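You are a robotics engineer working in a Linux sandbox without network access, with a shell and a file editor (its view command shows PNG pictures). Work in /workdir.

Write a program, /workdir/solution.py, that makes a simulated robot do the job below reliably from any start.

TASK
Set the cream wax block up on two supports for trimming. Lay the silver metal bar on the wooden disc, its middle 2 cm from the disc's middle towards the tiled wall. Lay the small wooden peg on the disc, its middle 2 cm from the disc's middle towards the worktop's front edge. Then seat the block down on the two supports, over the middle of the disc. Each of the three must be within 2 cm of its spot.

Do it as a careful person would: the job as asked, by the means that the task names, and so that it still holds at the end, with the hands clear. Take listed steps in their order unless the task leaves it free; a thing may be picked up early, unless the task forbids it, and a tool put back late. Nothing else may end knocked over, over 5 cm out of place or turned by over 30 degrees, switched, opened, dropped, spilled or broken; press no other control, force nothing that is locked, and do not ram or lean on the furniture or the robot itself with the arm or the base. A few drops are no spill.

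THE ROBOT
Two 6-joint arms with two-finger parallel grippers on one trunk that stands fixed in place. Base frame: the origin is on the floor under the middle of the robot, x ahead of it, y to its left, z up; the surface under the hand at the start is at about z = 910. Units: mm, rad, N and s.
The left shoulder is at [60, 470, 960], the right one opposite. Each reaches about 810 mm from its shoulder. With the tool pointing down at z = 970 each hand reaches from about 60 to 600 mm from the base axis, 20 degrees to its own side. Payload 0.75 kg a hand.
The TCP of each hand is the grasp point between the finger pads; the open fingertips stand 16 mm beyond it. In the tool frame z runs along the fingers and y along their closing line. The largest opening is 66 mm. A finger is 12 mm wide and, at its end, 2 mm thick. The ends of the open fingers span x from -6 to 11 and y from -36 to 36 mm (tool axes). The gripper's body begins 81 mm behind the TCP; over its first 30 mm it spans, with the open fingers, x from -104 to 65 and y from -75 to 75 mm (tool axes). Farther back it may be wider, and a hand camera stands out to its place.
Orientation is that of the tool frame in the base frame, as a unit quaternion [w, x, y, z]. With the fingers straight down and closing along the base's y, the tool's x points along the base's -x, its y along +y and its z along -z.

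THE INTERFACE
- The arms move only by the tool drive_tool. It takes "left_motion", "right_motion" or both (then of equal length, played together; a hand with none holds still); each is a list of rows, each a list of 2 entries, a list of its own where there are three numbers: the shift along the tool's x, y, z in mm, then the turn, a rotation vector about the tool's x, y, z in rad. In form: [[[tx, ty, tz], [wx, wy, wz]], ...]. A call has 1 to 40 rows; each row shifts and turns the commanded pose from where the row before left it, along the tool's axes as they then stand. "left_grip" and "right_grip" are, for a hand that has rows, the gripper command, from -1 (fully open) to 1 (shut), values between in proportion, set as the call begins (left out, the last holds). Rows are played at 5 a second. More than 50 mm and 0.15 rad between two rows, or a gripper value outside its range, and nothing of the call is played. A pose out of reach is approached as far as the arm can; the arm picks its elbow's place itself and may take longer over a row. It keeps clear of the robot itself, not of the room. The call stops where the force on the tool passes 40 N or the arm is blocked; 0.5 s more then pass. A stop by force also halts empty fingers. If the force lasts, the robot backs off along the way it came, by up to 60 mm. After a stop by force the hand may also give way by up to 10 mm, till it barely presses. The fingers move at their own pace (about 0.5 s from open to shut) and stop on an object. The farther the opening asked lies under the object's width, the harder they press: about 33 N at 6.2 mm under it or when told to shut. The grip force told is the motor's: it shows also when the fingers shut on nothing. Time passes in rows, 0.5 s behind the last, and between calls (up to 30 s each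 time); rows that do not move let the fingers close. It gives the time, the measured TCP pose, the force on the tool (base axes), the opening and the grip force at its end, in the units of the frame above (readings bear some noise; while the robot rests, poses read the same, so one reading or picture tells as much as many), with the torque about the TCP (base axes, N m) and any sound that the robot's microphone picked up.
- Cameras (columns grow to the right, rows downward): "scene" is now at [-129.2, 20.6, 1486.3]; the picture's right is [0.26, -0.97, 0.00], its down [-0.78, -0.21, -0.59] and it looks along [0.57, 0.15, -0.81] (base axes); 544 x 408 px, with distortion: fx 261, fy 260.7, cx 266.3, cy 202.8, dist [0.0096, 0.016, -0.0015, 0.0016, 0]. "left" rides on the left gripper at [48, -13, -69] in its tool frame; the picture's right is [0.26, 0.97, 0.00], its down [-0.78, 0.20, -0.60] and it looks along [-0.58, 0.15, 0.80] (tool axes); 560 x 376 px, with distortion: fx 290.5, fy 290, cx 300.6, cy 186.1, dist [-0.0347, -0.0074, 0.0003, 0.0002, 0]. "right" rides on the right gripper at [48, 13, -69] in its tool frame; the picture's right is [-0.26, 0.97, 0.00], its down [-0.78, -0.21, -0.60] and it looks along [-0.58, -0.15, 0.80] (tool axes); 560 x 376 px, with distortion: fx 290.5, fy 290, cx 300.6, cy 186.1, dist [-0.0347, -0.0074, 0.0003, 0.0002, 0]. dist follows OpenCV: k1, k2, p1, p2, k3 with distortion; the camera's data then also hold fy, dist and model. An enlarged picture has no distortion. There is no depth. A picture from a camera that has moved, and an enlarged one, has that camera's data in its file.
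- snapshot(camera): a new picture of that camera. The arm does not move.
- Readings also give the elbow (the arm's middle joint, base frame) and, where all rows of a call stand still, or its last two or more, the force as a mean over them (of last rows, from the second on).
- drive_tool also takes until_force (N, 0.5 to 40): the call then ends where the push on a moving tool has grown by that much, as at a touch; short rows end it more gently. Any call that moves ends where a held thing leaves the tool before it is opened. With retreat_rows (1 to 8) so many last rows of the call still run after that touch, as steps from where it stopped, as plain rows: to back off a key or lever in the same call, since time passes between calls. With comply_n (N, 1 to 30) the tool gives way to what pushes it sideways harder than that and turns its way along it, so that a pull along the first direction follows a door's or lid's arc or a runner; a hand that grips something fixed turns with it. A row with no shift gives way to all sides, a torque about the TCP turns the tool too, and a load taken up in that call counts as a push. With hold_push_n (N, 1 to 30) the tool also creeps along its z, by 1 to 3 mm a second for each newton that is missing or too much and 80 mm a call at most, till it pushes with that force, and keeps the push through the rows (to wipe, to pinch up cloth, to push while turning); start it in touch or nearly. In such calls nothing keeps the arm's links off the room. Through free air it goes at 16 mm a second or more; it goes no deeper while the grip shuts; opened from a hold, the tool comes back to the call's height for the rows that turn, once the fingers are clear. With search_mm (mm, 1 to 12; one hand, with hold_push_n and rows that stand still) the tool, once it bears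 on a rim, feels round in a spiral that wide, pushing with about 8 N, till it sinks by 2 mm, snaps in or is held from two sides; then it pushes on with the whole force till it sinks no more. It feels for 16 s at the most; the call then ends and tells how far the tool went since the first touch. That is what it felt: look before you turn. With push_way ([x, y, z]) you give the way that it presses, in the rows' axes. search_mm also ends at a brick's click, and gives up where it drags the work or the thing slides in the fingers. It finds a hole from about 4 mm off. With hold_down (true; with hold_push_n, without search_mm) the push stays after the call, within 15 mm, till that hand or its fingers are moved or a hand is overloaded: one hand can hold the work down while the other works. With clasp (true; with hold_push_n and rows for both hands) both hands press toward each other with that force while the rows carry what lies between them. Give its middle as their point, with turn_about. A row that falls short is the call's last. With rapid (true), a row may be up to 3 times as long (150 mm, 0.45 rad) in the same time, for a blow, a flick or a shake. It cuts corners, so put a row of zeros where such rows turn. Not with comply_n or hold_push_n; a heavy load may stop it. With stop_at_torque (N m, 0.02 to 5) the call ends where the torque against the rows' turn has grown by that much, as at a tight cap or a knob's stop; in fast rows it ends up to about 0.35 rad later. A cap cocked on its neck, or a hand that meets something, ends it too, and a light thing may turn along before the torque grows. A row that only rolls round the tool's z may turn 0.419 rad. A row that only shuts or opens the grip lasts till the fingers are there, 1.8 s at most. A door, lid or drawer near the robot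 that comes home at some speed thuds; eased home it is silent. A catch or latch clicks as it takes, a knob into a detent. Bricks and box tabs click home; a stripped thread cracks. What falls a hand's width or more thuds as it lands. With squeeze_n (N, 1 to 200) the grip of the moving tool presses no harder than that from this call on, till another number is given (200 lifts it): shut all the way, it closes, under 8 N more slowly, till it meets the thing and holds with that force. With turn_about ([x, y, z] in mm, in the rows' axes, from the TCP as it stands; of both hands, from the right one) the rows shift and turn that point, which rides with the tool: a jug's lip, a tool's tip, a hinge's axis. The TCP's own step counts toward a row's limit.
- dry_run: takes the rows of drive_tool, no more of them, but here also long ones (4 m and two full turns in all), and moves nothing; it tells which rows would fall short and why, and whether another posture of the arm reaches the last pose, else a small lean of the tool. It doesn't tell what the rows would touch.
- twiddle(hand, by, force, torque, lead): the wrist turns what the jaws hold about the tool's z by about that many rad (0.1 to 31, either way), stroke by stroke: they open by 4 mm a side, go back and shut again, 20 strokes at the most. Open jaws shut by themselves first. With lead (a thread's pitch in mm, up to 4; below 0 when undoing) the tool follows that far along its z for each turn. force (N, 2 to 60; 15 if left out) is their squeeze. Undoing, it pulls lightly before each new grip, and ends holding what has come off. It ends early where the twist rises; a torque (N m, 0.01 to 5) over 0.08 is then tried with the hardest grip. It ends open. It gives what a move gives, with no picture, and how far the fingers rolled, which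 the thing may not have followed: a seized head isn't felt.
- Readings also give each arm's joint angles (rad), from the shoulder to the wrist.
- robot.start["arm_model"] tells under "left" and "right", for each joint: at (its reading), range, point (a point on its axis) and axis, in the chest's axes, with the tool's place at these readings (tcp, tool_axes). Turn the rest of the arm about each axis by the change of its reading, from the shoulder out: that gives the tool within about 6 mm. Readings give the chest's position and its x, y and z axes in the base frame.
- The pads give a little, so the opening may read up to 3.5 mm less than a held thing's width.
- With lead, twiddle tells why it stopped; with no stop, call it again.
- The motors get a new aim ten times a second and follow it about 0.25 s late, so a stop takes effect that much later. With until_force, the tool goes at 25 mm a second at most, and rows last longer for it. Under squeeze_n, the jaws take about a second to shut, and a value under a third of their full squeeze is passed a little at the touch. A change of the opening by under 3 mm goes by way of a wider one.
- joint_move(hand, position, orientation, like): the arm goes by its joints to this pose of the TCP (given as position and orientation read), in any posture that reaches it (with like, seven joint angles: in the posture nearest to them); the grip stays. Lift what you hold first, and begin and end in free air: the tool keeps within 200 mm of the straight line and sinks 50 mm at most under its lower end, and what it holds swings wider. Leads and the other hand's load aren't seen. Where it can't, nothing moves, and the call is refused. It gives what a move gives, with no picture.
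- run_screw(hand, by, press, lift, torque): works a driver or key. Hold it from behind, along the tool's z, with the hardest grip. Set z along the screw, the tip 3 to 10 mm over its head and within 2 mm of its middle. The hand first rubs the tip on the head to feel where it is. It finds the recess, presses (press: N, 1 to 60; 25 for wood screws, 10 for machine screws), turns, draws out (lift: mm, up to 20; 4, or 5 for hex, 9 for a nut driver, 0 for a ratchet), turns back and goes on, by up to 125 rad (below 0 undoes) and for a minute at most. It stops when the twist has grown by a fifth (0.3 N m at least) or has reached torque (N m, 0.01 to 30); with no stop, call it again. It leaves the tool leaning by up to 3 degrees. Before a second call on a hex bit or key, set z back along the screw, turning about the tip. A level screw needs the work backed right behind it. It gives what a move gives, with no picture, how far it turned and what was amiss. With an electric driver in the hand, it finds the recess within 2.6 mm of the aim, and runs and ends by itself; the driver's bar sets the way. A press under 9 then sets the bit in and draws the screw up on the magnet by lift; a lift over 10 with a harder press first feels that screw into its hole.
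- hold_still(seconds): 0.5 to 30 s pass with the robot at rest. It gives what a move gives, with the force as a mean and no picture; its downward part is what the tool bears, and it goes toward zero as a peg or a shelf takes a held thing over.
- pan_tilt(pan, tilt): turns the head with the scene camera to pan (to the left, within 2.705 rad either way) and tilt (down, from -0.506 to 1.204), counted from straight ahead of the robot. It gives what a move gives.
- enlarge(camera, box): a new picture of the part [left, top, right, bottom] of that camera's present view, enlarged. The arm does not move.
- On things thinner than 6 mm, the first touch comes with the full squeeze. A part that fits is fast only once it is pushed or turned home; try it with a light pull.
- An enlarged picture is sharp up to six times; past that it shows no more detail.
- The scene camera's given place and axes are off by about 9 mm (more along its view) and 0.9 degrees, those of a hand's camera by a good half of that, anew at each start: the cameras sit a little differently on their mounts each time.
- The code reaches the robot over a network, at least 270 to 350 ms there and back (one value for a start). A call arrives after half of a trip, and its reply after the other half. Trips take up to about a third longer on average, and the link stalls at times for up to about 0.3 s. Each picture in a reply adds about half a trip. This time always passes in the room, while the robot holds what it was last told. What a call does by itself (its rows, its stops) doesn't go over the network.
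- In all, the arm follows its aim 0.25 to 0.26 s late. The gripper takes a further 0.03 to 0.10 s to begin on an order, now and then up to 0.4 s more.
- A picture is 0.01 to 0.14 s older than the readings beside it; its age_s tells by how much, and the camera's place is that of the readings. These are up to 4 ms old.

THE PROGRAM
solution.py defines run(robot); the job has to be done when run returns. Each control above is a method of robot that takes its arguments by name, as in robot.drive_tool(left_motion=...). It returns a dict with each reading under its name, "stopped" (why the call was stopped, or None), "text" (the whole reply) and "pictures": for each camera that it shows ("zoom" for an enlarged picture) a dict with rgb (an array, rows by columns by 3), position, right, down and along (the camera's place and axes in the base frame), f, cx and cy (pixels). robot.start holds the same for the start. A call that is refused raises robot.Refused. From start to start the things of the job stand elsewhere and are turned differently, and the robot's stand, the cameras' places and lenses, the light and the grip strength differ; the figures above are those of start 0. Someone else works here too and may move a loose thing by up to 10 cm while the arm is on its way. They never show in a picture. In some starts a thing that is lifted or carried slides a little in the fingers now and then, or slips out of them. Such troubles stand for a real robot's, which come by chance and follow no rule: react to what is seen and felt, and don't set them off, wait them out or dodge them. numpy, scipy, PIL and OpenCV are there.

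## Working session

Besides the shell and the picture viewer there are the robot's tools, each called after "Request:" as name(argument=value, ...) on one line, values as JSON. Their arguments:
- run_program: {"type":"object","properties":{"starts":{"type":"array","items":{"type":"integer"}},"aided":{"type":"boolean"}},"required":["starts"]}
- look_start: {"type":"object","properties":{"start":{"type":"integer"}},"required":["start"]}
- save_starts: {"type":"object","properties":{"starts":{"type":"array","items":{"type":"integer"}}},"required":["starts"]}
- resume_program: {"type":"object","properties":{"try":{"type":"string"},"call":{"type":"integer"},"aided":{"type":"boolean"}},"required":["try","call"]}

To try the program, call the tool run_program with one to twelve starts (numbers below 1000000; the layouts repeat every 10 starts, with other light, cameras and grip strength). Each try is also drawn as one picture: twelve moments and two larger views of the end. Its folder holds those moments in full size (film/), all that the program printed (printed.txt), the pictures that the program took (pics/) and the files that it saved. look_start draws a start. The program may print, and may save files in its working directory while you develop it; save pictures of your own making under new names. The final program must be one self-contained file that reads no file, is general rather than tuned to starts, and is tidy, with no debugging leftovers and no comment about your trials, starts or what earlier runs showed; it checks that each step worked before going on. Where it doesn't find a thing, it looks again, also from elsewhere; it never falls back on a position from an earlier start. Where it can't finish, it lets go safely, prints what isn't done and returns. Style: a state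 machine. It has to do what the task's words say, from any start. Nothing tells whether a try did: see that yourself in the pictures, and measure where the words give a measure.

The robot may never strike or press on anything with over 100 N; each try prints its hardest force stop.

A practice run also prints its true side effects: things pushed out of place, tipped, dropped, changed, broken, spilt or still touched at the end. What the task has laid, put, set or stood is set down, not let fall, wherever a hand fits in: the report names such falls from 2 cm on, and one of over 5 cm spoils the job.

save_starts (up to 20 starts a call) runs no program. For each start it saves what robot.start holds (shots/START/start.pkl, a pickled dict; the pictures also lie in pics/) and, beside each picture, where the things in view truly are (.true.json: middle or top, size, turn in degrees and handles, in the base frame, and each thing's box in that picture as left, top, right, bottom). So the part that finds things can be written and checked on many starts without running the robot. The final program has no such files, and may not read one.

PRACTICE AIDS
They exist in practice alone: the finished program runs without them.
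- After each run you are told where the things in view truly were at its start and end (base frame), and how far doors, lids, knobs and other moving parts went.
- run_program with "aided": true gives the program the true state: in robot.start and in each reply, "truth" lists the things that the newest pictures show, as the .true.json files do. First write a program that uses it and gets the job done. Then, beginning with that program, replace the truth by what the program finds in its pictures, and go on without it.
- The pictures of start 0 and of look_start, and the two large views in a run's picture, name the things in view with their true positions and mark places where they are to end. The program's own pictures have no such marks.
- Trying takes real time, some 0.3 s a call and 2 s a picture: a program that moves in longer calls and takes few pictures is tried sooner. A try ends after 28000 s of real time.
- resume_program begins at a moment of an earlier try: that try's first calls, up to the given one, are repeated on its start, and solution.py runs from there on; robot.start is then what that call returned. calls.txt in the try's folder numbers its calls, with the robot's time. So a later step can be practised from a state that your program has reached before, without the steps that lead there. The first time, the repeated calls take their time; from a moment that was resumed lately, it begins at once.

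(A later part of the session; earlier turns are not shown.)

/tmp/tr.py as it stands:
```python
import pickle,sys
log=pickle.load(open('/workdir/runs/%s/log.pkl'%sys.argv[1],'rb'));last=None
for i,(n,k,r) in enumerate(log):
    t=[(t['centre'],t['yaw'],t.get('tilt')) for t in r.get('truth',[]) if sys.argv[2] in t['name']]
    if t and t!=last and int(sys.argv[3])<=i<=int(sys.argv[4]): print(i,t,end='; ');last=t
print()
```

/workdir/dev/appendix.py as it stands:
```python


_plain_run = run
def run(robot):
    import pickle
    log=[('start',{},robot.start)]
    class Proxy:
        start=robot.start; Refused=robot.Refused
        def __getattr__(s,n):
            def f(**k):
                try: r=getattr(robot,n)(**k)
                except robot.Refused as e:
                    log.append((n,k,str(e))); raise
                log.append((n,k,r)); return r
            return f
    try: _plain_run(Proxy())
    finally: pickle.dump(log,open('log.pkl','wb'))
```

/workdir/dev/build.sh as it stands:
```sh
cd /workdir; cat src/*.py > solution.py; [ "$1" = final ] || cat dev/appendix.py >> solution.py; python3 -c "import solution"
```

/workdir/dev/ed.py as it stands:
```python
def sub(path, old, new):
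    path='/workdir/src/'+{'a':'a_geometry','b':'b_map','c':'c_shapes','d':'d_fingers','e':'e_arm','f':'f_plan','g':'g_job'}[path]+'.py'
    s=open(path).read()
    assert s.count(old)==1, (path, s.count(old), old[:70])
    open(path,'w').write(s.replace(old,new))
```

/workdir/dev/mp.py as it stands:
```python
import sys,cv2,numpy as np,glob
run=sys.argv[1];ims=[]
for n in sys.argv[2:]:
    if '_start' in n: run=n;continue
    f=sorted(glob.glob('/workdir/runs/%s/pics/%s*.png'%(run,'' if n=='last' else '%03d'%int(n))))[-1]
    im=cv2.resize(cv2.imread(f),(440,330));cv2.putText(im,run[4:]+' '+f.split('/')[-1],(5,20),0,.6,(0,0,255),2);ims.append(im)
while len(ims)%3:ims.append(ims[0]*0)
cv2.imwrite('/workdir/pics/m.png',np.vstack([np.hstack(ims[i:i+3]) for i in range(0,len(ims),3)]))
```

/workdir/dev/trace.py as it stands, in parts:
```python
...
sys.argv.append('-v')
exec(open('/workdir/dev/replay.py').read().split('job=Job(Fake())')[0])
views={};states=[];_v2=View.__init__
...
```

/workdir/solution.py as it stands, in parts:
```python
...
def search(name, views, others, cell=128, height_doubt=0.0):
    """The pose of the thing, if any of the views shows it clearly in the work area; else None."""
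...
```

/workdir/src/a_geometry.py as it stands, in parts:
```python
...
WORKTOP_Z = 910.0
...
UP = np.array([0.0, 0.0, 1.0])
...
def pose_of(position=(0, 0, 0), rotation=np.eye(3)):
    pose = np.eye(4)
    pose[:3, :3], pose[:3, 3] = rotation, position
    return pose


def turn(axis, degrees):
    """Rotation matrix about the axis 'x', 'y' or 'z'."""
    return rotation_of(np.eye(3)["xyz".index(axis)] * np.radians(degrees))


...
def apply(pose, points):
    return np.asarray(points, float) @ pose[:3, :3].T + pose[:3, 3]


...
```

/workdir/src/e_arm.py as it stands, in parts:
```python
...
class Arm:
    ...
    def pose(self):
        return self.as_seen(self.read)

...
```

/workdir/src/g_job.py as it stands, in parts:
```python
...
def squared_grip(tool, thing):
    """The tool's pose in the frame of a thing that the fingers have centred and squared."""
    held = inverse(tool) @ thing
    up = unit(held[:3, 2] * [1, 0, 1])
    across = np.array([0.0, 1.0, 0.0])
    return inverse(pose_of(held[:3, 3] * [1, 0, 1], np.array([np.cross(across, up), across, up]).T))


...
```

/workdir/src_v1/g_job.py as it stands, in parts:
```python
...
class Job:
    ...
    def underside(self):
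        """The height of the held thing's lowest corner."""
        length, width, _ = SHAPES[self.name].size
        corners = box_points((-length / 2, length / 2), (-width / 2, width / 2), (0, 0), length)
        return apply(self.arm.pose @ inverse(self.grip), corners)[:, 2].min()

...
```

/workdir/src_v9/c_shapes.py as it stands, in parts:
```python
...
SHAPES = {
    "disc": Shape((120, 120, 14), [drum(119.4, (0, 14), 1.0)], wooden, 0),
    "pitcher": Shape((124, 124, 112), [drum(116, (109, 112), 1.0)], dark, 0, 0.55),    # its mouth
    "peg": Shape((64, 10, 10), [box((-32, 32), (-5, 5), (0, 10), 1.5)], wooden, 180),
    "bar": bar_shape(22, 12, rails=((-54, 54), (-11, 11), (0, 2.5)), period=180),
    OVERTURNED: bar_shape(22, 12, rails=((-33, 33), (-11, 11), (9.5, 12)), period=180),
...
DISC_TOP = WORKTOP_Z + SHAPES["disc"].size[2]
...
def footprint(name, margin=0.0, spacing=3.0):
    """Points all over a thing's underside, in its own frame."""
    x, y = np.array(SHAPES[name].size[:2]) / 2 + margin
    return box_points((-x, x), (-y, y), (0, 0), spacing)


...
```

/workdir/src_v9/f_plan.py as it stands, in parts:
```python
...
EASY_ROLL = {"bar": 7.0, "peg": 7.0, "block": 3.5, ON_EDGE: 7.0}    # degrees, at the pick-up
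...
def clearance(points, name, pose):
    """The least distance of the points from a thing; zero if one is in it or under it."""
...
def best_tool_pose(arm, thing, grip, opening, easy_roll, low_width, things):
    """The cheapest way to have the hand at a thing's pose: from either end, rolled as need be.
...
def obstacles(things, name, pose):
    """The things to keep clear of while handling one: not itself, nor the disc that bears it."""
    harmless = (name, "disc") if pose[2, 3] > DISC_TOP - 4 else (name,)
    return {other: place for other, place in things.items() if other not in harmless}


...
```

Request:
run_program(starts=[84,85,86,83,88], aided=true)

```text
start 84: the program ran to its end; ended at 397 s after 194 calls; force stops 0; side effects: none; picture: runs/025_start84/film.png
truly, at the start (base frame, mm): wick centring bar middle [489.0, -83.0, 918.0], turned 90.0 degrees; large wooden lid middle [593.0, 144.0, 917.0], turned 90.0 degrees; plain wooden peg middle [284.0, 17.0, 915.0], turned -180.0 degrees; soy wax block middle [354.0, 221.0, 924.0], turned -180.0 degrees; used pitcher middle [509.0, 375.0, 966.0], turned 110.0 degrees
truly, at the end (base frame, mm): wick centring bar middle [611.0, 147.0, 930.0], turned 106.0 degrees; large wooden lid middle [591.0, 143.0, 917.0], turned 90.0 degrees; plain wooden peg middle [583.0, 138.0, 929.0], turned -165.0 degrees; soy wax block middle [593.0, 143.0, 949.0], turned 107.0 degrees; used pitcher middle [509.0, 375.0, 966.0], turned 110.0 degrees; microwave stop button middle [449.0, 794.0, 899.0], slid to -0.0 (shut 0.0, open 2.0)
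truly, parts that move: microwave time dial turns from 0 (shut) to 330 (open) degrees: -0 at the start, -0 to -0 on the way, -0 at the end; microwave start button slides from 0 (shut) to 2 (open) mm: -0 at the start, -0 to -0 on the way, -0 at the end; microwave stop button slides from 0 (shut) to 2 (open) mm: -0 at the start, -0 to -0 on the way, -0 at the end; tap spout turns from 0 (shut) to 60 (open) degrees: 0 at the start, 0 to 0 on the way, 0 at the end; wash-up unit cupboard door turns from 0 (shut) to 94 (open) degrees: 0 at the start, 0 to 0 on the way, 0 at the end
test drop bar 96
Stopped in 'carry': test drop
Looking again: the move went wrong.
test drop peg 87
Stopped in 'carry': test drop
Looking again: the move went wrong.
test drop block 48
Stopped in 'carry': test drop
Looking again: the move went wrong.
Done: the block is seated on the bar and the peg.

start 85: the program ran to its end; ended at 777 s after 293 calls; force stops 0; side effects: wick centring bar was let fall 3 cm into its place; picture: runs/025_start85/film.png
truly, at the start (base frame, mm): wick centring bar middle [495.0, -185.0, 918.0], turned 90.0 degrees; large wooden lid middle [438.0, 33.0, 917.0], turned 90.0 degrees; plain wooden peg middle [352.0, -131.0, 915.0], turned -180.0 degrees; soy wax block middle [323.0, 57.0, 924.0], turned -180.0 degrees; used pitcher middle [509.0, 298.0, 966.0], turned 110.0 degrees; mug middle [478.0, -1080.0, 957.0], turned 120.0 degrees
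truly, at the end (base frame, mm): wick centring bar middle [459.0, -65.0, 922.0], turned 60.0 degrees; large wooden lid middle [438.0, 33.0, 917.0], turned 90.0 degrees; plain wooden peg middle [352.0, -131.0, 915.0], turned -180.0 degrees; soy wax block middle [323.0, 57.0, 924.0], turned -180.0 degrees; used pitcher middle [509.0, 298.0, 966.0], turned 110.0 degrees; microwave stop button middle [449.0, 694.0, 899.0], slid to -0.0 (shut 0.0, open 2.0)
truly, parts that move: microwave start button slides from 0 (shut) to 2 (open) mm: -0 at the start, -0 to -0 on the way, -0 at the end; microwave time dial turns from 0 (shut) to 330 (open) degrees: -0 at the start, -0 to -0 on the way, -0 at the end; microwave stop button slides from 0 (shut) to 2 (open) mm: -0 at the start, -0 to -0 on the way, -0 at the end; tap spout turns from 0 (shut) to 60 (open) degrees: 0 at the start, 0 to 0 on the way, 0 at the end; tap lever turns from 0 (shut) to 40 (open) degrees: -0 at the start, -0 to -0 on the way, -0 at the end
test drop bar 100
Stopped in 'carry': test drop
Looking again: the move went wrong.
Looking again: the bar stood on its edge.
Looking again: the fingers did not get down beside the bar.
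Looking again: the fingers did not get down beside the bar.
Looking again: the bar is not where it was.
Looking again: the fingers did not get down beside the bar.
Looking again: the bar is not where it was.
Looking again: the fingers did not get down beside the bar.
Looking again: the bar is not under the hand.
Looking again: the bar is not where it was.
Looking again: the fingers did not get down beside the bar.
Looking again: the fingers did not get down beside the bar.
Looking again: the bar is not under the hand.
Looking again: the fingers did not get down beside the bar.
Looking again: the bar is not where it was.
Looking again: the fingers did not get down beside the bar.
Not done (too many tries at 'find'): the bar is not in place, the peg is not in place, the block is not in place.

start 86: the program ran to its end; ended at 333 s after 164 calls; force stops 0; side effects: none; picture: runs/025_start86/film.png
truly, at the start (base frame, mm): wick centring bar middle [375.0, -88.0, 918.0], turned 90.0 degrees; large wooden lid middle [579.0, 127.0, 917.0], turned 90.0 degrees; plain wooden peg middle [302.0, 135.0, 915.0], turned 180.0 degrees; soy wax block middle [452.0, 187.0, 924.0], turned 180.0 degrees; used pitcher middle [509.0, 401.0, 966.0], turned 110.0 degrees
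truly, at the end (base frame, mm): wick centring bar middle [599.0, 127.0, 930.0], turned 102.0 degrees; large wooden lid middle [579.0, 127.0, 917.0], turned 90.0 degrees; plain wooden peg middle [565.0, 121.0, 929.0], turned 7.0 degrees; soy wax block middle [578.0, 124.0, 949.0], turned 102.0 degrees; used pitcher middle [509.0, 401.0, 966.0], turned 110.0 degrees; microwave start button middle [450.0, 750.0, 899.0], slid to -0.0 (shut 0.0, open 2.0)
truly, parts that move: microwave time dial turns from 0 (shut) to 330 (open) degrees: -0 at the start, -0 to -0 on the way, -0 at the end; microwave start button slides from 0 (shut) to 2 (open) mm: -0 at the start, -0 to -0 on the way, -0 at the end; microwave stop button slides from 0 (shut) to 2 (open) mm: -0 at the start, -0 to -0 on the way, -0 at the end
test drop bar 36
Stopped in 'carry': test drop
Looking again: the move went wrong.
test drop peg 89
Stopped in 'carry': test drop
Looking again: the move went wrong.
test drop block 56
Stopped in 'carry': test drop
Looking again: the move went wrong.
Done: the block is seated on the bar and the peg.

start 83: the program ran to its end; ended at 350 s after 175 calls; force stops 0; side effects: none; picture: runs/025_start83/film.png
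truly, at the start (base frame, mm): wick centring bar middle [335.0, -64.0, 916.0], turned 90.0 degrees; large wooden lid middle [466.0, 148.0, 917.0], turned 90.0 degrees; plain wooden peg middle [492.0, -21.0, 915.0], turned 180.0 degrees; soy wax block middle [318.0, 317.0, 924.0], turned 180.0 degrees; used pitcher middle [542.0, 406.0, 966.0], turned 110.0 degrees; microwave time dial middle [441.0, 672.0, 1007.0], turned to -0.0 degrees (shut 0.0, open 330.0); microwave start button middle [450.0, 650.0, 899.0], slid to -0.0 (shut 0.0, open 2.0)
truly, at the end (base frame, mm): wick centring bar middle [491.0, 147.0, 930.0], turned 93.0 degrees; large wooden lid middle [470.0, 148.0, 917.0], turned 90.0 degrees; plain wooden peg middle [445.0, 147.0, 929.0], turned -179.0 degrees; soy wax block middle [465.0, 148.0, 949.0], turned 92.0 degrees; microwave time dial middle [441.0, 672.0, 1007.0], turned to -0.0 degrees (shut 0.0, open 330.0); used pitcher middle [542.0, 406.0, 966.0], turned 110.0 degrees; microwave stop button middle [450.0, 694.0, 899.0], slid to -0.0 (shut 0.0, open 2.0)
truly, parts that move: microwave time dial turns from 0 (shut) to 330 (open) degrees: -0 at the start, -0 to -0 on the way, -0 at the end; microwave start button slides from 0 (shut) to 2 (open) mm: -0 at the start, -0 to -0 on the way, -0 at the end; microwave stop button slides from 0 (shut) to 2 (open) mm: -0 at the start, -0 to -0 on the way, -0 at the end; wash-up unit cupboard door turns from 0 (shut) to 94 (open) degrees: 0 at the start, 0 to 0 on the way, 0 at the end
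test drop bar 34
Stopped in 'carry': test drop
Looking again: the move went wrong.
test drop peg 34
Stopped in 'carry': test drop
Looking again: the move went wrong.
test drop block 18
Stopped in 'carry': test drop
Looking again: the move went wrong.
Done: the block is seated on the bar and the peg.

start 88: the program ran to its end; ended at 359 s after 182 calls; force stops 0; side effects: none; picture: runs/025_start88/film.png
truly, at the start (base frame, mm): wick centring bar middle [390.0, -58.0, 916.0], turned 90.0 degrees; large wooden lid middle [516.0, 117.0, 917.0], turned 90.0 degrees; plain wooden peg middle [391.0, 207.0, 915.0], turned 180.0 degrees; soy wax block middle [464.0, 283.0, 924.0], turned 180.0 degrees; used pitcher middle [509.0, 469.0, 966.0], turned 110.0 degrees; microwave time dial middle [441.0, 672.0, 1007.0], turned to -0.0 degrees (shut 0.0, open 330.0)
truly, at the end (base frame, mm): wick centring bar middle [540.0, 111.0, 930.0], turned 86.0 degrees; large wooden lid middle [514.0, 117.0, 917.0], turned 90.0 degrees; plain wooden peg middle [495.0, 115.0, 929.0], turned -179.0 degrees; soy wax block middle [513.0, 116.0, 949.0], turned 86.0 degrees; used pitcher middle [509.0, 469.0, 966.0], turned 110.0 degrees; microwave time dial middle [441.0, 672.0, 1007.0], turned to -0.0 degrees (shut 0.0, open 330.0); microwave start button middle [450.0, 650.0, 899.0], slid to -0.0 (shut 0.0, open 2.0); microwave stop button middle [450.0, 694.0, 899.0], slid to -0.0 (shut 0.0, open 2.0)
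truly, parts that move: microwave time dial turns from 0 (shut) to 330 (open) degrees: -0 at the start, -0 to -0 on the way, -0 at the end; microwave start button slides from 0 (shut) to 2 (open) mm: -0 at the start, -0 to -0 on the way, -0 at the end; microwave stop button slides from 0 (shut) to 2 (open) mm: -0 at the start, -0 to -0 on the way, -0 at the end; wash-up unit cupboard door turns from 0 (shut) to 94 (open) degrees: 0 at the start, 0 to 0 on the way, 0 at the end
test drop bar 51
Stopped in 'carry': test drop
Looking again: the move went wrong.
Looking again: the peg is not where it was.
test drop peg 36
Stopped in 'carry': test drop
Looking again: the move went wrong.
test drop block 55
Stopped in 'carry': test drop
Looking again: the move went wrong.
Done: the block is seated on the bar and the peg.
```

```bash
cd /workdir; export OMP_NUM_THREADS=1; python3 /tmp/tr.py 025_start85 bar 25 120 | cut -c1-900; echo; sed -i 's/^job=Job(Fake())/if "LIM" in os.environ: log=log[:int(os.environ["LIM"])]\njob=Job(Fake())/' dev/trace.py; LIM=100 python3 dev/trace.py runs/025_start85; awk '/test drop bar/{p=1} p' runs/025_start85/trace.txt | head -48 | cut -c1-190; ls runs/025_start85/pics/*.png | sed 's/.*\///' | sed -n 18,44p | tr '\n' ' '
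```

```text
25 [([494.0, -184.0, 918.0], 89.0, 2)]; 26 [([494.0, -184.0, 926.0], 90.0, 2)]; 27 [([494.0, -186.0, 955.0], 89.0, 3)]; 28 [([475.0, -68.0, 954.0], 89.0, 2)]; 29 [([469.0, -69.0, 921.0], 65.0, 90)]; 44 [([459.0, -65.0, 922.0], 60.0, 41)]; 

test drop bar 100
Stopped in 'carry': test drop
29 t80 recover 
Looking again: the move went wrong.
    30 r n1 [466.7 -110.8 972.8] (h90 l25 r0) lag [2.5 -1.4 -7.7] w 44.9 F [-12.1, -8.4, -1.5]
    31 r n22 [243.3 -458.8 1101.2] (h3 l0 r-3) lag [-2.0 0.4 -0.2] w 44.9 F [9.3, 2.3, 3.9]
31 t87 find 
37 t87 choose disc[429.1 33.3 910.0]0 block[313.8 57.8 910.0]-0 peg[342.1 -130.1 910.0]90 pitcher[509.5 272.8 910.0]0 bar[465.4 -68.7 910.0]65
37 t87 approach bar right pick [446.9 -108.5 933.1] (h65 l28 r-0) place [447.9 -10.7 947.6] (h90 l28 r-3) aside=False
    38 r n17 [431.2 -142.5 974.5] (h65 l27 r-1) lag [-0.6 -1.6 -6.6] w 65.9 F [2.2, 2.4, 6.0]
    40 look r 182 [-11.8 2.6 0.1 -2.0 -2.7 3.3]
40 t104 lay_flat 
    41 r n10 [475.3 -77.0 960.6] (h64 l16 r-0) lag [0.8 -3.0 -8.3] w 0.0 F [-20.6, -18.6, -5.8]
    42 look r 86 [-10.9 2.4 -0.1 -1.7 -2.3 3.2]
    43 r n4 [471.9 -76.0 935.5] (h66 l16 r0) lag [0.6 -3.8 -11.9] w 0.0 F [5.9, 5.2, 6.4]
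    44 r n11 [447.9 -62.4 937.4] (h65 l16 r0) lag [0.9 -3.7 -13.3] w 0.0 F [19.3, 17.3, 0.0]
Looking again: the bar stood on its edge.
    45 r n4 [446.8 -61.6 969.3] (h65 l19 r-1) lag [0.1 -2.6 -17.5] w 0.0 F [5.2, 4.4, -5.1]
    46 r n18 [242.6 -459.6 1102.2] (h3 l1 r-3) lag [-2.5 -0.5 0.2] w 0.0 F [11.0, 1.7, 6.7]
46 t122 find 
52 t122 look_elsewhere 
    53 l n12 [299.6 168.6 1090.0] (h-43 l2 r-2) lag [0.5 0.8 2.8] w 65.9 F [-9.1, 12.0, -8.9]
    54 look l 487 [-10.8 -2.5 2.6 -2.2 0.5 2.2]
    55 l n6 [290.2 30.0 1090.5] (h-18 l0 r-2) lag [1.4 1.1 2.8] w 65.9 F [-12.1, 22.8, -13.2]
    56 look l 609 [-10.8 -0.7 3.1 -1.9 0.9 1.7]
    57 l n15 [249.4 458.2 1099.2] (h2 l1 r-3) lag [-3.1 1.4 -1.7] w 65.9 F [7.2, -1.9, 5.9]
57 t174 choose disc[429.0 33.3 910.0]0 block[313.8 57.8 910.0]-0 peg[342.1 -130.1 910.0]90 pitcher[509.5 272.9 910.0]0 bar[446.4 -64.0 915.0]57
57 t174 approach bar right pick [436.9 -109.2 933.2] (h55 l24 r45) place [447.8 -10.7 947.6] (h90 l28 r-3) aside=False
    58 r n16 [439.6 -153.4 974.2] (h54 l23 r44) lag [0.2 -1.6 -6.9] w 65.9 F [3.7, 0.4, 6.5]
    60 look r 187 [-13.0 1.2 -3.0 -0.8 -3.2 2.6]
    thing [445.5 -62.9 915.8] yaw 59 pitch -1 roll 42 pick [437.2 -109.0 932.2] (h58 l27 r47) rel (h-0 l28 r0)
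60 t181 grasp 
    61 r n6 [449.5 -118.2 947.3] (h58 l27 r47) lag [0.4 -3.2 -7.4] w 46.1 F [-16.5, -8.7, 0.7]
    62 look r 93 [-13.2 1.2 -3.2 -0.7 -3.4 2.5]
    63 r n4 [448.1 -118.1 943.0] (h59 l29 r47) lag [10.9 -12.8 1.8] w 44.8 F [16.6, -5.8, 16.9]
    64 r n2 [448.1 -118.1 942.9] (h59 l29 r47) lag [10.9 -12.8 6.7] w 44.7 F [12.3, -8.6, 20.1]
    65 r n2 [448.3 -118.3 942.7] (h59 l30 r47) lag [11.1 -13.0 11.5] w 44.2 F [9.9, -9.8, 23.9]
    66 r n2 [448.4 -118.6 942.5] (h60 l30 r48) lag [11.3 -13.3 16.3] w 43.7 F [8.3, -13.2, 27.0]
    67 r n2 [448.8 -118.5 942.2] (h60 l31 r48) lag [11.7 -13.2 21.0] w 43.3 F [6.5, -16.1, 31.5]
Looking again: the fingers did not get down beside the bar.
    68 r n4 [438.5 -106.6 943.5] (h63 l32 r45) lag [0.0 -1.9 -11.9] w 46.1 F [15.7, 6.3, -4.5]
    69 r n19 [244.5 -460.1 1100.4] (h3 l0 r-2) lag [-3.2 1.3 -3.2] w 46.1 F [7.4, 2.1, 1.7]
69 t200 find 
75 t200 choose disc[429.0 33.2 910.0]0 block[313.8 57.8 910.0]-0 peg[342.1 -130.1 910.0]90 pitcher[509.9 272.6 910.0]0 bar[454.9 -61.3 908.0]68
75 t200 approach bar right pick [453.3 -110.2 916.3] (h78 l42 r46) place [447.8 -10.7 947.6] (h90 l28 r-3) aside=False
    76 r n20 [462.9 -157.1 957.5] (h76 l40 r46) lag [0.3 -0.9 -6.8] w 65.9 F [3.8, 0.3, 5.5]
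    78 look r 97 [-13.6 1.4 -3.6 -0.5 -3.4 2.2]
    thing [446.0 -62.1 915.7] yaw 61 pitch 2 roll 43 pick [439.8 -109.4 929.6] (h63 l31 r49) rel (h-0 l28 r0)
043_zoom.png 044_zoom.png 045_zoom.png 046_zoom.png 049_zoom.png 050_right.png 052_right.png 059_zoom.png 060_zoom.png 061_zoom.png 062_zoom.png 063_zoom.png 064_zoom.png 067_left.png 070_left.png 074_zoom.png 075_right.png 078_right.png 087_zoom.png 088_zoom.png 089_zoom.png 090_zoom.png 091_zoom.png 092_zoom.png 095_zoom.png 096_right.png 098_right.png 
```

```bash
cd /workdir; python3 dev/mp.py 025_start85 49 74 75
```

```text
(no output)
```

View /workdir/pics/m.png

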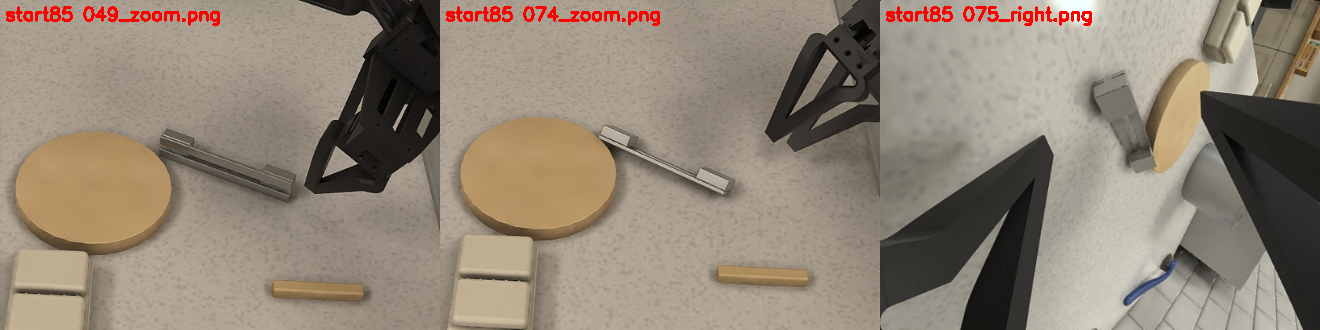

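```bash
cd /workdir; PYTHONPATH=dev python3 - <<'E'
from ed import sub
sub('f','''    """The cost of coming this near to the things."""
    cost = 0.0
''','''    """The cost of coming this near to the things; infinite within them or the worktop."""
    cost = np.inf if points[:, 2].min() < WORKTOP_Z - 3 else 0.0
''')
sub('f','''def plan_pick(arm, name, pose, grip, opening, things):
    return best_tool_pose(arm, pose, grip, opening, EASY_ROLL[name], opening,
''','''def as_taken(name, pose):
    """The pose by which a thing is taken: one that leans steeply aside, as if it lay flat."""
    roll, middle = np.degrees(np.arctan2(pose[2, 1], pose[2, 2])), UP * SHAPES[name].size[2] / 2
    return pose if abs(roll) < 27 else pose @ pose_of(middle, turn("x", -roll)) @ pose_of(-middle)


def plan_pick(arm, name, pose, grip, opening, things):
    return best_tool_pose(arm, as_taken(name, pose), grip, opening, EASY_ROLL[name], opening,
''')
sub('g','''        over = self.things[self.name][:3, 2] * (height + 7)
''','''        over = as_taken(self.name, self.things[self.name])[:3, 2] * (height + 7)
''')
sub('g','''squared_grip(arm.pose, self.things.pop(self.name))''','''squared_grip(arm.pose, as_taken(self.name, self.things.pop(self.name)))''')
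sub('g','''        """Nudges the upper rail of a bar on its edge, so that it lies down on its underside."""
''','''        """Nudges a bar on its edge by the upper rail: onto its underside, where there is room."""
''')
sub('g','''        across = 14 * pose[:3, 1]
''','''        landing = apply(pose, footprint("bar") - [0, 17, 0])
        room = all(clearance(landing, other, place) > 0 for other, place in self.things.items()
                   if other != "disc" or pose[2, 3] < DISC_TOP - 4)
        across = (14 if room else -14) * pose[:3, 1]
''')
sub('g','''        room = all(clearance(landing, other, place) > 0 for other, place in self.things.items()
                   if other != "disc" or pose[2, 3] < DISC_TOP - 4)
''','''        room = all(clearance(landing, other, place) > 0
                   for other, place in obstacles(self.things, "bar", pose).items())
''')
E
sh dev/build.sh; awk 'length>100{print FILENAME": "FNR}' src/*.py; sed -n '29,33p;44,48p' runs/025_start85/calls.txt
```

```text
29 80.2 s drive_tool
30 81.5 s drive_tool
31 87.0 s drive_tool
32 87.4 s enlarge
33 87.9 s enlarge
44 115.7 s drive_tool
45 117.6 s drive_tool
46 122.3 s drive_tool
47 122.6 s enlarge
48 123.2 s enlarge
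```

Request:
resume_program(try="025_start85", call=46, aided=true)

```text
start 85: the program ran to its end; ended at 339 s after 87 calls; force stops 0; side effects: none; picture: runs/026_start85/film.png
truly, at the start (base frame, mm): wick centring bar middle [495.0, -185.0, 918.0], turned 90.0 degrees; large wooden lid middle [438.0, 33.0, 917.0], turned 90.0 degrees; plain wooden peg middle [352.0, -131.0, 915.0], turned -180.0 degrees; soy wax block middle [323.0, 57.0, 924.0], turned -180.0 degrees; used pitcher middle [509.0, 298.0, 966.0], turned 110.0 degrees; mug middle [478.0, -1080.0, 957.0], turned 120.0 degrees
truly, at the end (base frame, mm): wick centring bar middle [454.0, 30.0, 930.0], turned 91.0 degrees; large wooden lid middle [435.0, 33.0, 917.0], turned 90.0 degrees; plain wooden peg middle [417.0, 32.0, 929.0], turned -178.0 degrees; soy wax block middle [432.0, 30.0, 949.0], turned 91.0 degrees; microwave time dial middle [440.0, 672.0, 1007.0], turned to -0.0 degrees (shut 0.0, open 330.0); used pitcher middle [509.0, 298.0, 966.0], turned 110.0 degrees; microwave stop button middle [449.0, 694.0, 899.0], slid to -0.0 (shut 0.0, open 2.0)
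truly, parts that move: microwave start button slides from 0 (shut) to 2 (open) mm: -0 at the start, -0 to -0 on the way, -0 at the end; tap spout turns from 0 (shut) to 60 (open) degrees: 0 at the start, 0 to 0 on the way, 0 at the end; tap lever turns from 0 (shut) to 40 (open) degrees: -0 at the start, -0 to -0 on the way, -0 at the end; microwave stop button slides from 0 (shut) to 2 (open) mm: -0 at the start, -0 to -0 on the way, -0 at the end; microwave time dial turns from 0 (shut) to 330 (open) degrees: -0 at the start, -0 to -0 on the way, -0 at the end; wash-up unit cupboard door turns from 0 (shut) to 94 (open) degrees: 0 at the start, 0 to 0 on the way, 0 at the end
Done: the block is seated on the bar and the peg.
```

Request:
resume_program(try="025_start85", call=31, aided=true)

```text
start 85: the program ran to its end; ended at 319 s after 107 calls; force stops 0; side effects: none; picture: runs/027_start85/film.png
truly, at the start (base frame, mm): wick centring bar middle [495.0, -185.0, 918.0], turned 90.0 degrees; large wooden lid middle [438.0, 33.0, 917.0], turned 90.0 degrees; plain wooden peg middle [352.0, -131.0, 915.0], turned -180.0 degrees; soy wax block middle [323.0, 57.0, 924.0], turned -180.0 degrees; used pitcher middle [509.0, 298.0, 966.0], turned 110.0 degrees; mug middle [478.0, -1080.0, 957.0], turned 120.0 degrees
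truly, at the end (base frame, mm): wick centring bar middle [458.0, 36.0, 930.0], turned 90.0 degrees; large wooden lid middle [435.0, 33.0, 917.0], turned 90.0 degrees; plain wooden peg middle [415.0, 35.0, 929.0], turned -179.0 degrees; soy wax block middle [434.0, 33.0, 949.0], turned 90.0 degrees; microwave time dial middle [440.0, 672.0, 1007.0], turned to -0.0 degrees (shut 0.0, open 330.0); used pitcher middle [509.0, 298.0, 966.0], turned 110.0 degrees; microwave stop button middle [449.0, 694.0, 899.0], slid to -0.0 (shut 0.0, open 2.0)
truly, parts that move: microwave start button slides from 0 (shut) to 2 (open) mm: -0 at the start, -0 to -0 on the way, -0 at the end; tap spout turns from 0 (shut) to 60 (open) degrees: 0 at the start, 0 to 0 on the way, 0 at the end; tap lever turns from 0 (shut) to 40 (open) degrees: -0 at the start, -0 to -0 on the way, -0 at the end; microwave stop button slides from 0 (shut) to 2 (open) mm: -0 at the start, -0 to -0 on the way, -0 at the end; microwave time dial turns from 0 (shut) to 330 (open) degrees: -0 at the start, -0 to -0 on the way, -0 at the end; wash-up unit cupboard door turns from 0 (shut) to 94 (open) degrees: 0 at the start, 0 to 0 on the way, 0 at the end
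Looking again: the bar stood on its edge.
Looking again: the bar stood on its edge.
Done: the block is seated on the bar and the peg.
```

```bash
cd /workdir; sh dev/build.sh final; rm -rf src_v10; cp -r src src_v10; cp solution.py final_v10.py; python3 - <<'E'
import ast,re,collections
s=open('solution.py').read();t=ast.parse(s)
words=collections.Counter(re.findall(r'\w+',s))
names=[n.name for n in ast.walk(t) if isinstance(n,(ast.FunctionDef,ast.ClassDef))]
names+=[x.id for n in t.body if isinstance(n,ast.Assign) for x in ast.walk(n.targets[0]) if isinstance(x,ast.Name)]
names+=[a.asname or a.name for n in t.body if isinstance(n,(ast.Import,ast.ImportFrom)) for a in n.names]
print('unused',[n for n in names if words[n]<2])
for f in ast.walk(t):
    if isinstance(f,ast.FunctionDef):
        st={n.id for n in ast.walk(f) if isinstance(n,ast.Name) and isinstance(n.ctx,ast.Store)}|{a.arg for a in f.args.args}
        ld={n.id for n in ast.walk(f) if isinstance(n,ast.Name) and isinstance(n.ctx,ast.Load)}
        u=st-ld-{'_','self'}
        if u:print(f.name,u)
print(len(s.splitlines()),[l for l in s.splitlines() if re.search(r'truth|pickle|open\(|test drop|sleep|trial',l)])
E
```

```text
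unused []
1800 ['        def gaps(trial):', '            moved = moved_by(trial)']
```

Request:
run_program(starts=[100,101,102,103,104,105,106,107,108,109])

```text
start 100: the program ran to its end; ended at 181 s after 83 calls; force stops 0; side effects: none; picture: runs/028_start100/film.png
truly, at the start (base frame, mm): wick centring bar middle [338.0, -49.0, 916.0], turned 90.0 degrees; large wooden lid middle [583.0, 186.0, 917.0], turned 90.0 degrees; plain wooden peg middle [314.0, 182.0, 915.0], turned 180.0 degrees; soy wax block middle [517.0, 289.0, 924.0], turned 180.0 degrees; used pitcher middle [558.0, 506.0, 966.0], turned 110.0 degrees
truly, at the end (base frame, mm): wick centring bar middle [605.0, 187.0, 930.0], turned 101.0 degrees; large wooden lid middle [584.0, 186.0, 917.0], turned 90.0 degrees; plain wooden peg middle [566.0, 179.0, 929.0], turned -168.0 degrees; soy wax block middle [581.0, 184.0, 949.0], turned 102.0 degrees; used pitcher middle [558.0, 506.0, 966.0], turned 110.0 degrees
truly, parts that move: microwave start button slides from 0 (shut) to 2 (open) mm: -0 at the start, -0 to -0 on the way, -0 at the end; microwave stop button slides from 0 (shut) to 2 (open) mm: -0 at the start, -0 to -0 on the way, -0 at the end; wash-up unit cupboard door turns from 0 (shut) to 94 (open) degrees: 0 at the start, 0 to 0 on the way, 0 at the end
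Done: the block is seated on the bar and the peg.

start 101: the program ran to its end; ended at 186 s after 82 calls; force stops 0; side effects: none; picture: runs/028_start101/film.png
truly, at the start (base frame, mm): wick centring bar middle [443.0, -1.0, 916.0], turned 90.0 degrees; large wooden lid middle [646.0, 212.0, 917.0], turned 90.0 degrees; plain wooden peg middle [461.0, 110.0, 915.0], turned -180.0 degrees; soy wax block middle [483.0, 214.0, 924.0], turned -180.0 degrees; used pitcher middle [670.0, 406.0, 966.0], turned 110.0 degrees; microwave time dial middle [440.0, 672.0, 1007.0], turned to -0.0 degrees (shut 0.0, open 330.0); microwave start button middle [449.0, 650.0, 899.0], slid to -0.0 (shut 0.0, open 2.0)
truly, at the end (base frame, mm): wick centring bar middle [663.0, 213.0, 930.0], turned 105.0 degrees; large wooden lid middle [643.0, 212.0, 917.0], turned 89.0 degrees; plain wooden peg middle [626.0, 206.0, 929.0], turned -164.0 degrees; soy wax block middle [639.0, 207.0, 949.0], turned 107.0 degrees; microwave time dial middle [440.0, 672.0, 1007.0], turned to -0.0 degrees (shut 0.0, open 330.0); microwave stop button middle [449.0, 694.0, 899.0], slid to -0.0 (shut 0.0, open 2.0); used pitcher middle [670.0, 406.0, 966.0], turned 110.0 degrees
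truly, parts that move: microwave time dial turns from 0 (shut) to 330 (open) degrees: -0 at the start, -0 to -0 on the way, -0 at the end; microwave start button slides from 0 (shut) to 2 (open) mm: -0 at the start, -0 to -0 on the way, -0 at the end; microwave stop button slides from 0 (shut) to 2 (open) mm: -0 at the start, -0 to -0 on the way, -0 at the end; wash-up unit cupboard door turns from 0 (shut) to 94 (open) degrees: 0 at the start, 0 to 0 on the way, 0 at the end
Done: the block is seated on the bar and the peg.

start 102: the program ran to its end; ended at 175 s after 82 calls; force stops 0; side effects: none; picture: runs/028_start102/film.png
truly, at the start (base frame, mm): wick centring bar middle [440.0, 11.0, 918.0], turned 90.0 degrees; large wooden lid middle [599.0, 175.0, 917.0], turned 90.0 degrees; plain wooden peg middle [380.0, 45.0, 915.0], turned 180.0 degrees; soy wax block middle [351.0, 262.0, 924.0], turned 180.0 degrees; used pitcher middle [509.0, 465.0, 966.0], turned 110.0 degrees; mug middle [478.0, -880.0, 957.0], turned 120.0 degrees; washing-up liquid middle [798.0, -720.0, 1022.0], turned -90.0 degrees
truly, at the end (base frame, mm): wick centring bar middle [617.0, 172.0, 930.0], turned 100.0 degrees; large wooden lid middle [596.0, 174.0, 917.0], turned 90.0 degrees; plain wooden peg middle [576.0, 168.0, 929.0], turned -170.0 degrees; soy wax block middle [591.0, 168.0, 949.0], turned 101.0 degrees; used pitcher middle [509.0, 465.0, 966.0], turned 110.0 degrees
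truly, parts that move: wash-up unit cupboard door turns from 0 (shut) to 94 (open) degrees: 0 at the start, 0 to 0 on the way, 0 at the end
Done: the block is seated on the bar and the peg.

start 103: the program ran to its end; ended at 179 s after 86 calls; force stops 0; side effects: none; picture: runs/028_start103/film.png
truly, at the start (base frame, mm): wick centring bar middle [335.0, -64.0, 916.0], turned 90.0 degrees; large wooden lid middle [466.0, 148.0, 917.0], turned 90.0 degrees; plain wooden peg middle [492.0, -21.0, 915.0], turned 180.0 degrees; soy wax block middle [318.0, 317.0, 924.0], turned 180.0 degrees; used pitcher middle [542.0, 406.0, 966.0], turned 110.0 degrees; microwave time dial middle [441.0, 672.0, 1007.0], turned to -0.0 degrees (shut 0.0, open 330.0)
truly, at the end (base frame, mm): wick centring bar middle [486.0, 146.0, 930.0], turned 91.0 degrees; large wooden lid middle [466.0, 148.0, 917.0], turned 90.0 degrees; plain wooden peg middle [445.0, 145.0, 929.0], turned -179.0 degrees; soy wax block middle [462.0, 148.0, 949.0], turned 91.0 degrees; microwave time dial middle [441.0, 672.0, 1007.0], turned to -0.0 degrees (shut 0.0, open 330.0); used pitcher middle [542.0, 406.0, 966.0], turned 110.0 degrees; microwave stop button middle [450.0, 694.0, 899.0], slid to -0.0 (shut 0.0, open 2.0)
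truly, parts that move: microwave time dial turns from 0 (shut) to 330 (open) degrees: -0 at the start, -0 to -0 on the way, -0 at the end; microwave start button slides from 0 (shut) to 2 (open) mm: -0 at the start, -0 to -0 on the way, -0 at the end; microwave stop button slides from 0 (shut) to 2 (open) mm: -0 at the start, -0 to -0 on the way, -0 at the end; wash-up unit cupboard door turns from 0 (shut) to 94 (open) degrees: 0 at the start, 0 to 0 on the way, 0 at the end
Done: the block is seated on the bar and the peg.

start 104: the program ran to its end; ended at 263 s after 118 calls; force stops 0; side effects: none; picture: runs/028_start104/film.png
truly, at the start (base frame, mm): wick centring bar middle [489.0, -83.0, 918.0], turned 90.0 degrees; large wooden lid middle [593.0, 144.0, 917.0], turned 90.0 degrees; plain wooden peg middle [284.0, 17.0, 915.0], turned 180.0 degrees; soy wax block middle [354.0, 221.0, 924.0], turned -180.0 degrees; used pitcher middle [509.0, 375.0, 966.0], turned 110.0 degrees
truly, at the end (base frame, mm): wick centring bar middle [611.0, 146.0, 930.0], turned 106.0 degrees; large wooden lid middle [590.0, 143.0, 917.0], turned 91.0 degrees; plain wooden peg middle [571.0, 138.0, 929.0], turned -164.0 degrees; soy wax block middle [586.0, 139.0, 949.0], turned 106.0 degrees; used pitcher middle [509.0, 375.0, 966.0], turned 110.0 degrees; microwave stop button middle [450.0, 794.0, 899.0], slid to -0.0 (shut 0.0, open 2.0)
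truly, parts that move: microwave start button slides from 0 (shut) to 2 (open) mm: -0 at the start, -0 to -0 on the way, -0 at the end; microwave stop button slides from 0 (shut) to 2 (open) mm: -0 at the start, -0 to -0 on the way, -0 at the end; microwave time dial turns from 0 (shut) to 330 (open) degrees: -0 at the start, -0 to -0 on the way, -0 at the end; tap spout turns from 0 (shut) to 60 (open) degrees: 0 at the start, 0 to 0 on the way, 0 at the end; wash-up unit cupboard door turns from 0 (shut) to 94 (open) degrees: 0 at the start, 0 to 0 on the way, 0 at the end
Looking again: the bar is not where it was.
Done: the block is seated on the bar and the peg.

start 105: the program ran to its end; ended at 265 s after 127 calls; force stops 0; side effects: none; picture: runs/028_start105/film.png
truly, at the start (base frame, mm): wick centring bar middle [495.0, -185.0, 918.0], turned 90.0 degrees; large wooden lid middle [438.0, 33.0, 917.0], turned 90.0 degrees; plain wooden peg middle [352.0, -131.0, 915.0], turned 180.0 degrees; soy wax block middle [323.0, 57.0, 924.0], turned 180.0 degrees; used pitcher middle [509.0, 298.0, 966.0], turned 110.0 degrees; mug middle [478.0, -1080.0, 957.0], turned 120.0 degrees
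truly, at the end (base frame, mm): wick centring bar middle [458.0, 32.0, 930.0], turned 90.0 degrees; large wooden lid middle [438.0, 33.0, 917.0], turned 90.0 degrees; plain wooden peg middle [419.0, 33.0, 929.0], turned -180.0 degrees; soy wax block middle [435.0, 31.0, 949.0], turned 90.0 degrees; microwave time dial middle [441.0, 672.0, 1007.0], turned to -0.0 degrees (shut 0.0, open 330.0); used pitcher middle [509.0, 298.0, 966.0], turned 110.0 degrees; microwave stop button middle [450.0, 694.0, 899.0], slid to -0.0 (shut 0.0, open 2.0)
truly, parts that move: microwave start button slides from 0 (shut) to 2 (open) mm: -0 at the start, -0 to -0 on the way, -0 at the end; microwave time dial turns from 0 (shut) to 330 (open) degrees: -0 at the start, -0 to -0 on the way, -0 at the end; microwave stop button slides from 0 (shut) to 2 (open) mm: -0 at the start, -0 to -0 on the way, -0 at the end; tap spout turns from 0 (shut) to 60 (open) degrees: 0 at the start, 0 to 0 on the way, 0 at the end; tap lever turns from 0 (shut) to 40 (open) degrees: -0 at the start, -0 to -0 on the way, -0 at the end
Looking again: the block is not where it was.
Stopped in 'carry': stopped in row 15 (left hand): the held thing left the tool; the commanded pose is now the measured one
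Looking again: the move went wrong.
Stopped in 'lift': stopped in row 6 (left hand): the held thing left the tool; the commanded pose is now the measured one
Looking again: the move went wrong.
Done: the block is seated on the bar and the peg.

start 106: the program ran to its end; ended at 179 s after 80 calls; force stops 0; side effects: none; picture: runs/028_start106/film.png
truly, at the start (base frame, mm): wick centring bar middle [375.0, -88.0, 918.0], turned 90.0 degrees; large wooden lid middle [579.0, 127.0, 917.0], turned 90.0 degrees; plain wooden peg middle [302.0, 135.0, 915.0], turned 180.0 degrees; soy wax block middle [452.0, 187.0, 924.0], turned 180.0 degrees; used pitcher middle [509.0, 401.0, 966.0], turned 110.0 degrees
truly, at the end (base frame, mm): wick centring bar middle [597.0, 129.0, 930.0], turned 101.0 degrees; large wooden lid middle [578.0, 126.0, 917.0], turned 90.0 degrees; plain wooden peg middle [558.0, 124.0, 929.0], turned -168.0 degrees; soy wax block middle [572.0, 124.0, 949.0], turned 102.0 degrees; used pitcher middle [509.0, 401.0, 966.0], turned 110.0 degrees
truly, parts that move: microwave start button slides from 0 (shut) to 2 (open) mm: -0 at the start, -0 to -0 on the way, -0 at the end; microwave stop button slides from 0 (shut) to 2 (open) mm: -0 at the start, -0 to -0 on the way, -0 at the end
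Done: the block is seated on the bar and the peg.

start 107: the program ran to its end; ended at 176 s after 79 calls; force stops 0; side effects: none; picture: runs/028_start107/film.png
truly, at the start (base frame, mm): wick centring bar middle [314.0, -221.0, 916.0], turned 90.0 degrees; large wooden lid middle [572.0, -151.0, 917.0], turned 90.0 degrees; plain wooden peg middle [466.0, -182.0, 915.0], turned 180.0 degrees; soy wax block middle [317.0, -27.0, 924.0], turned -180.0 degrees; used pitcher middle [509.0, 239.0, 966.0], turned 110.0 degrees; sponge middle [750.0, -300.0, 926.0]
truly, at the end (base frame, mm): wick centring bar middle [591.0, -151.0, 930.0], turned 80.0 degrees; large wooden lid middle [572.0, -151.0, 917.0], turned 90.0 degrees; plain wooden peg middle [554.0, -150.0, 929.0], turned 171.0 degrees; soy wax block middle [568.0, -148.0, 949.0], turned -100.0 degrees; microwave time dial middle [441.0, 472.0, 1007.0], turned to -0.0 degrees (shut 0.0, open 330.0); microwave start button middle [450.0, 450.0, 899.0], slid to -0.0 (shut 0.0, open 2.0); microwave stop button middle [450.0, 494.0, 899.0], slid to -0.0 (shut 0.0, open 2.0); microwave door middle [466.0, 716.0, 1001.0], turned to 0.0 degrees (shut 0.0, open 100.0); used pitcher middle [509.0, 239.0, 966.0], turned 110.0 degrees
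truly, parts that move: microwave time dial turns from 0 (shut) to 330 (open) degrees: -0 at the start, -0 to -0 on the way, -0 at the end; microwave start button slides from 0 (shut) to 2 (open) mm: -0 at the start, -0 to -0 on the way, -0 at the end; microwave stop button slides from 0 (shut) to 2 (open) mm: -0 at the start, -0 to -0 on the way, -0 at the end; microwave door turns from 0 (shut) to 100 (open) degrees: 0 at the start, 0 to 0 on the way, 0 at the end; wash-up unit cupboard door turns from 0 (shut) to 94 (open) degrees: 0 at the start, 0 to 0 on the way, 0 at the end
Done: the block is seated on the bar and the peg.

start 108: the program ran to its end; ended at 211 s after 104 calls; force stops 0; side effects: none; picture: runs/028_start108/film.png
truly, at the start (base frame, mm): wick centring bar middle [390.0, -58.0, 916.0], turned 90.0 degrees; large wooden lid middle [516.0, 117.0, 917.0], turned 90.0 degrees; plain wooden peg middle [391.0, 207.0, 915.0], turned 180.0 degrees; soy wax block middle [464.0, 283.0, 924.0], turned 180.0 degrees; used pitcher middle [509.0, 469.0, 966.0], turned 110.0 degrees; microwave time dial middle [441.0, 672.0, 1007.0], turned to -0.0 degrees (shut 0.0, open 330.0); microwave start button middle [450.0, 650.0, 899.0], slid to -0.0 (shut 0.0, open 2.0)
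truly, at the end (base frame, mm): wick centring bar middle [534.0, 115.0, 930.0], turned 94.0 degrees; large wooden lid middle [516.0, 117.0, 917.0], turned 90.0 degrees; plain wooden peg middle [498.0, 113.0, 929.0], turned -176.0 degrees; soy wax block middle [512.0, 111.0, 949.0], turned 94.0 degrees; microwave time dial middle [441.0, 672.0, 1007.0], turned to -0.0 degrees (shut 0.0, open 330.0); used pitcher middle [509.0, 469.0, 966.0], turned 110.0 degrees; microwave stop button middle [450.0, 694.0, 899.0], slid to -0.0 (shut 0.0, open 2.0)
truly, parts that move: microwave time dial turns from 0 (shut) to 330 (open) degrees: -0 at the start, -0 to -0 on the way, -0 at the end; microwave start button slides from 0 (shut) to 2 (open) mm: -0 at the start, -0 to -0 on the way, -0 at the end; microwave stop button slides from 0 (shut) to 2 (open) mm: -0 at the start, -0 to -0 on the way, -0 at the end; wash-up unit cupboard door turns from 0 (shut) to 94 (open) degrees: 0 at the start, 0 to 0 on the way, 0 at the end
Stopped in 'carry': stopped in row 15 (left hand): the held thing left the tool; the commanded pose is now the measured one
Looking again: the move went wrong.
Done: the block is seated on the bar and the peg.

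start 109: the program ran to its end; ended at 180 s after 82 calls; force stops 0; side effects: none; picture: runs/028_start109/film.png
truly, at the start (base frame, mm): wick centring bar middle [558.0, -105.0, 916.0], turned 90.0 degrees; large wooden lid middle [482.0, 48.0, 917.0], turned 90.0 degrees; plain wooden peg middle [434.0, -135.0, 915.0], turned -180.0 degrees; soy wax block middle [515.0, 203.0, 924.0], turned -180.0 degrees; used pitcher middle [606.0, 356.0, 966.0], turned 110.0 degrees
truly, at the end (base frame, mm): wick centring bar middle [499.0, 48.0, 930.0], turned 93.0 degrees; large wooden lid middle [480.0, 48.0, 917.0], turned 89.0 degrees; plain wooden peg middle [460.0, 47.0, 929.0], turned -176.0 degrees; soy wax block middle [473.0, 48.0, 949.0], turned 93.0 degrees; microwave start button middle [449.0, 600.0, 899.0], slid to -0.0 (shut 0.0, open 2.0); used pitcher middle [606.0, 356.0, 966.0], turned 110.0 degrees
truly, parts that move: microwave start button slides from 0 (shut) to 2 (open) mm: -0 at the start, -0 to -0 on the way, -0 at the end; microwave stop button slides from 0 (shut) to 2 (open) mm: -0 at the start, -0 to -0 on the way, -0 at the end; microwave time dial turns from 0 (shut) to 330 (open) degrees: -0 at the start, -0 to -0 on the way, -0 at the end
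Done: the block is seated on the bar and the peg.
```

```bash
cd /workdir; cmp solution.py runs/028_start100/solution.py && echo "same as tested"; python3 - <<'E'
import numpy as np,cv2,glob
# start: disc at start, then bar, disc, peg, block at the end
D={100:[(583,186),(605,187),(584,186),(566,179),(581,184)],101:[(646,212),(663,213),(643,212),(626,206),(639,207)],102:[(599,175),(617,172),(596,174),(576,168),(591,168)],103:[(466,148),(486,146),(466,148),(445,145),(462,148)],104:[(593,144),(611,146),(590,143),(571,138),(586,139)],105:[(438,33),(458,32),(438,33),(419,33),(435,31)],106:[(579,127),(597,129),(578,126),(558,124),(572,124)],107:[(572,-151),(591,-151),(572,-151),(554,-150),(568,-148)],108:[(516,117),(534,115),(516,117),(498,113),(512,111)],109:[(482,48),(499,48),(480,48),(460,47),(473,48)]}
ims=[]
for s,v in D.items():
    d0,b,d,p,k=np.array(v,float);e=lambda d:[round(float(np.linalg.norm(x-d-[o,0])),1) for x,o in((b,20),(p,-20),(k,0))]
    print(s,e(d),'vs first disc place',e(d0),'disc moved %.1f'%np.linalg.norm(d-d0))
    im=cv2.resize(cv2.imread(sorted(glob.glob('runs/028_start%d/pics/*.png'%s))[-1]),(272,204));cv2.putText(im,str(s),(5,20),0,.6,(0,0,255),2);ims.append(im)
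cv2.imwrite('pics/ends_028.png',np.vstack([np.hstack(ims[:5]),np.hstack(ims[5:])]))
ims=[]
for s in(105,108):
    fs=[f for f in sorted(glob.glob('runs/028_start%d/pics/*_left.png'%s))][2:]
    for f in fs:
        im=cv2.resize(cv2.imread(f),(196,132));cv2.putText(im,'%d %s'%(s,f[-12:-9]),(3,14),0,.45,(0,0,255),1);ims.append(im)
    while len(ims)%7:ims.append(ims[0]*0)
cv2.imwrite('pics/slips_028.png',np.vstack([np.hstack(ims[i:i+7]) for i in range(0,len(ims),7)]))
E
```

```text
same as tested
100 [1.4, 7.3, 3.6] vs first disc place [2.2, 7.6, 2.8] disc moved 1.0
101 [1.0, 6.7, 6.4] vs first disc place [3.2, 6.0, 8.6] disc moved 3.0
102 [2.2, 6.0, 7.8] vs first disc place [3.6, 7.6, 10.6] disc moved 3.2
103 [2.0, 3.2, 4.0] vs first disc place [2.0, 3.2, 4.0] disc moved 0.0
104 [3.2, 5.1, 5.7] vs first disc place [2.8, 6.3, 8.6] disc moved 3.2
105 [1.0, 1.0, 3.6] vs first disc place [1.0, 1.0, 3.6] disc moved 0.0
106 [3.2, 2.0, 6.3] vs first disc place [2.8, 3.2, 7.6] disc moved 1.4
107 [1.0, 2.2, 5.0] vs first disc place [1.0, 2.2, 5.0] disc moved 0.0
108 [2.8, 4.5, 7.2] vs first disc place [2.8, 4.5, 7.2] disc moved 0.0
109 [1.0, 1.0, 7.0] vs first disc place [3.0, 2.2, 9.0] disc moved 2.0
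```

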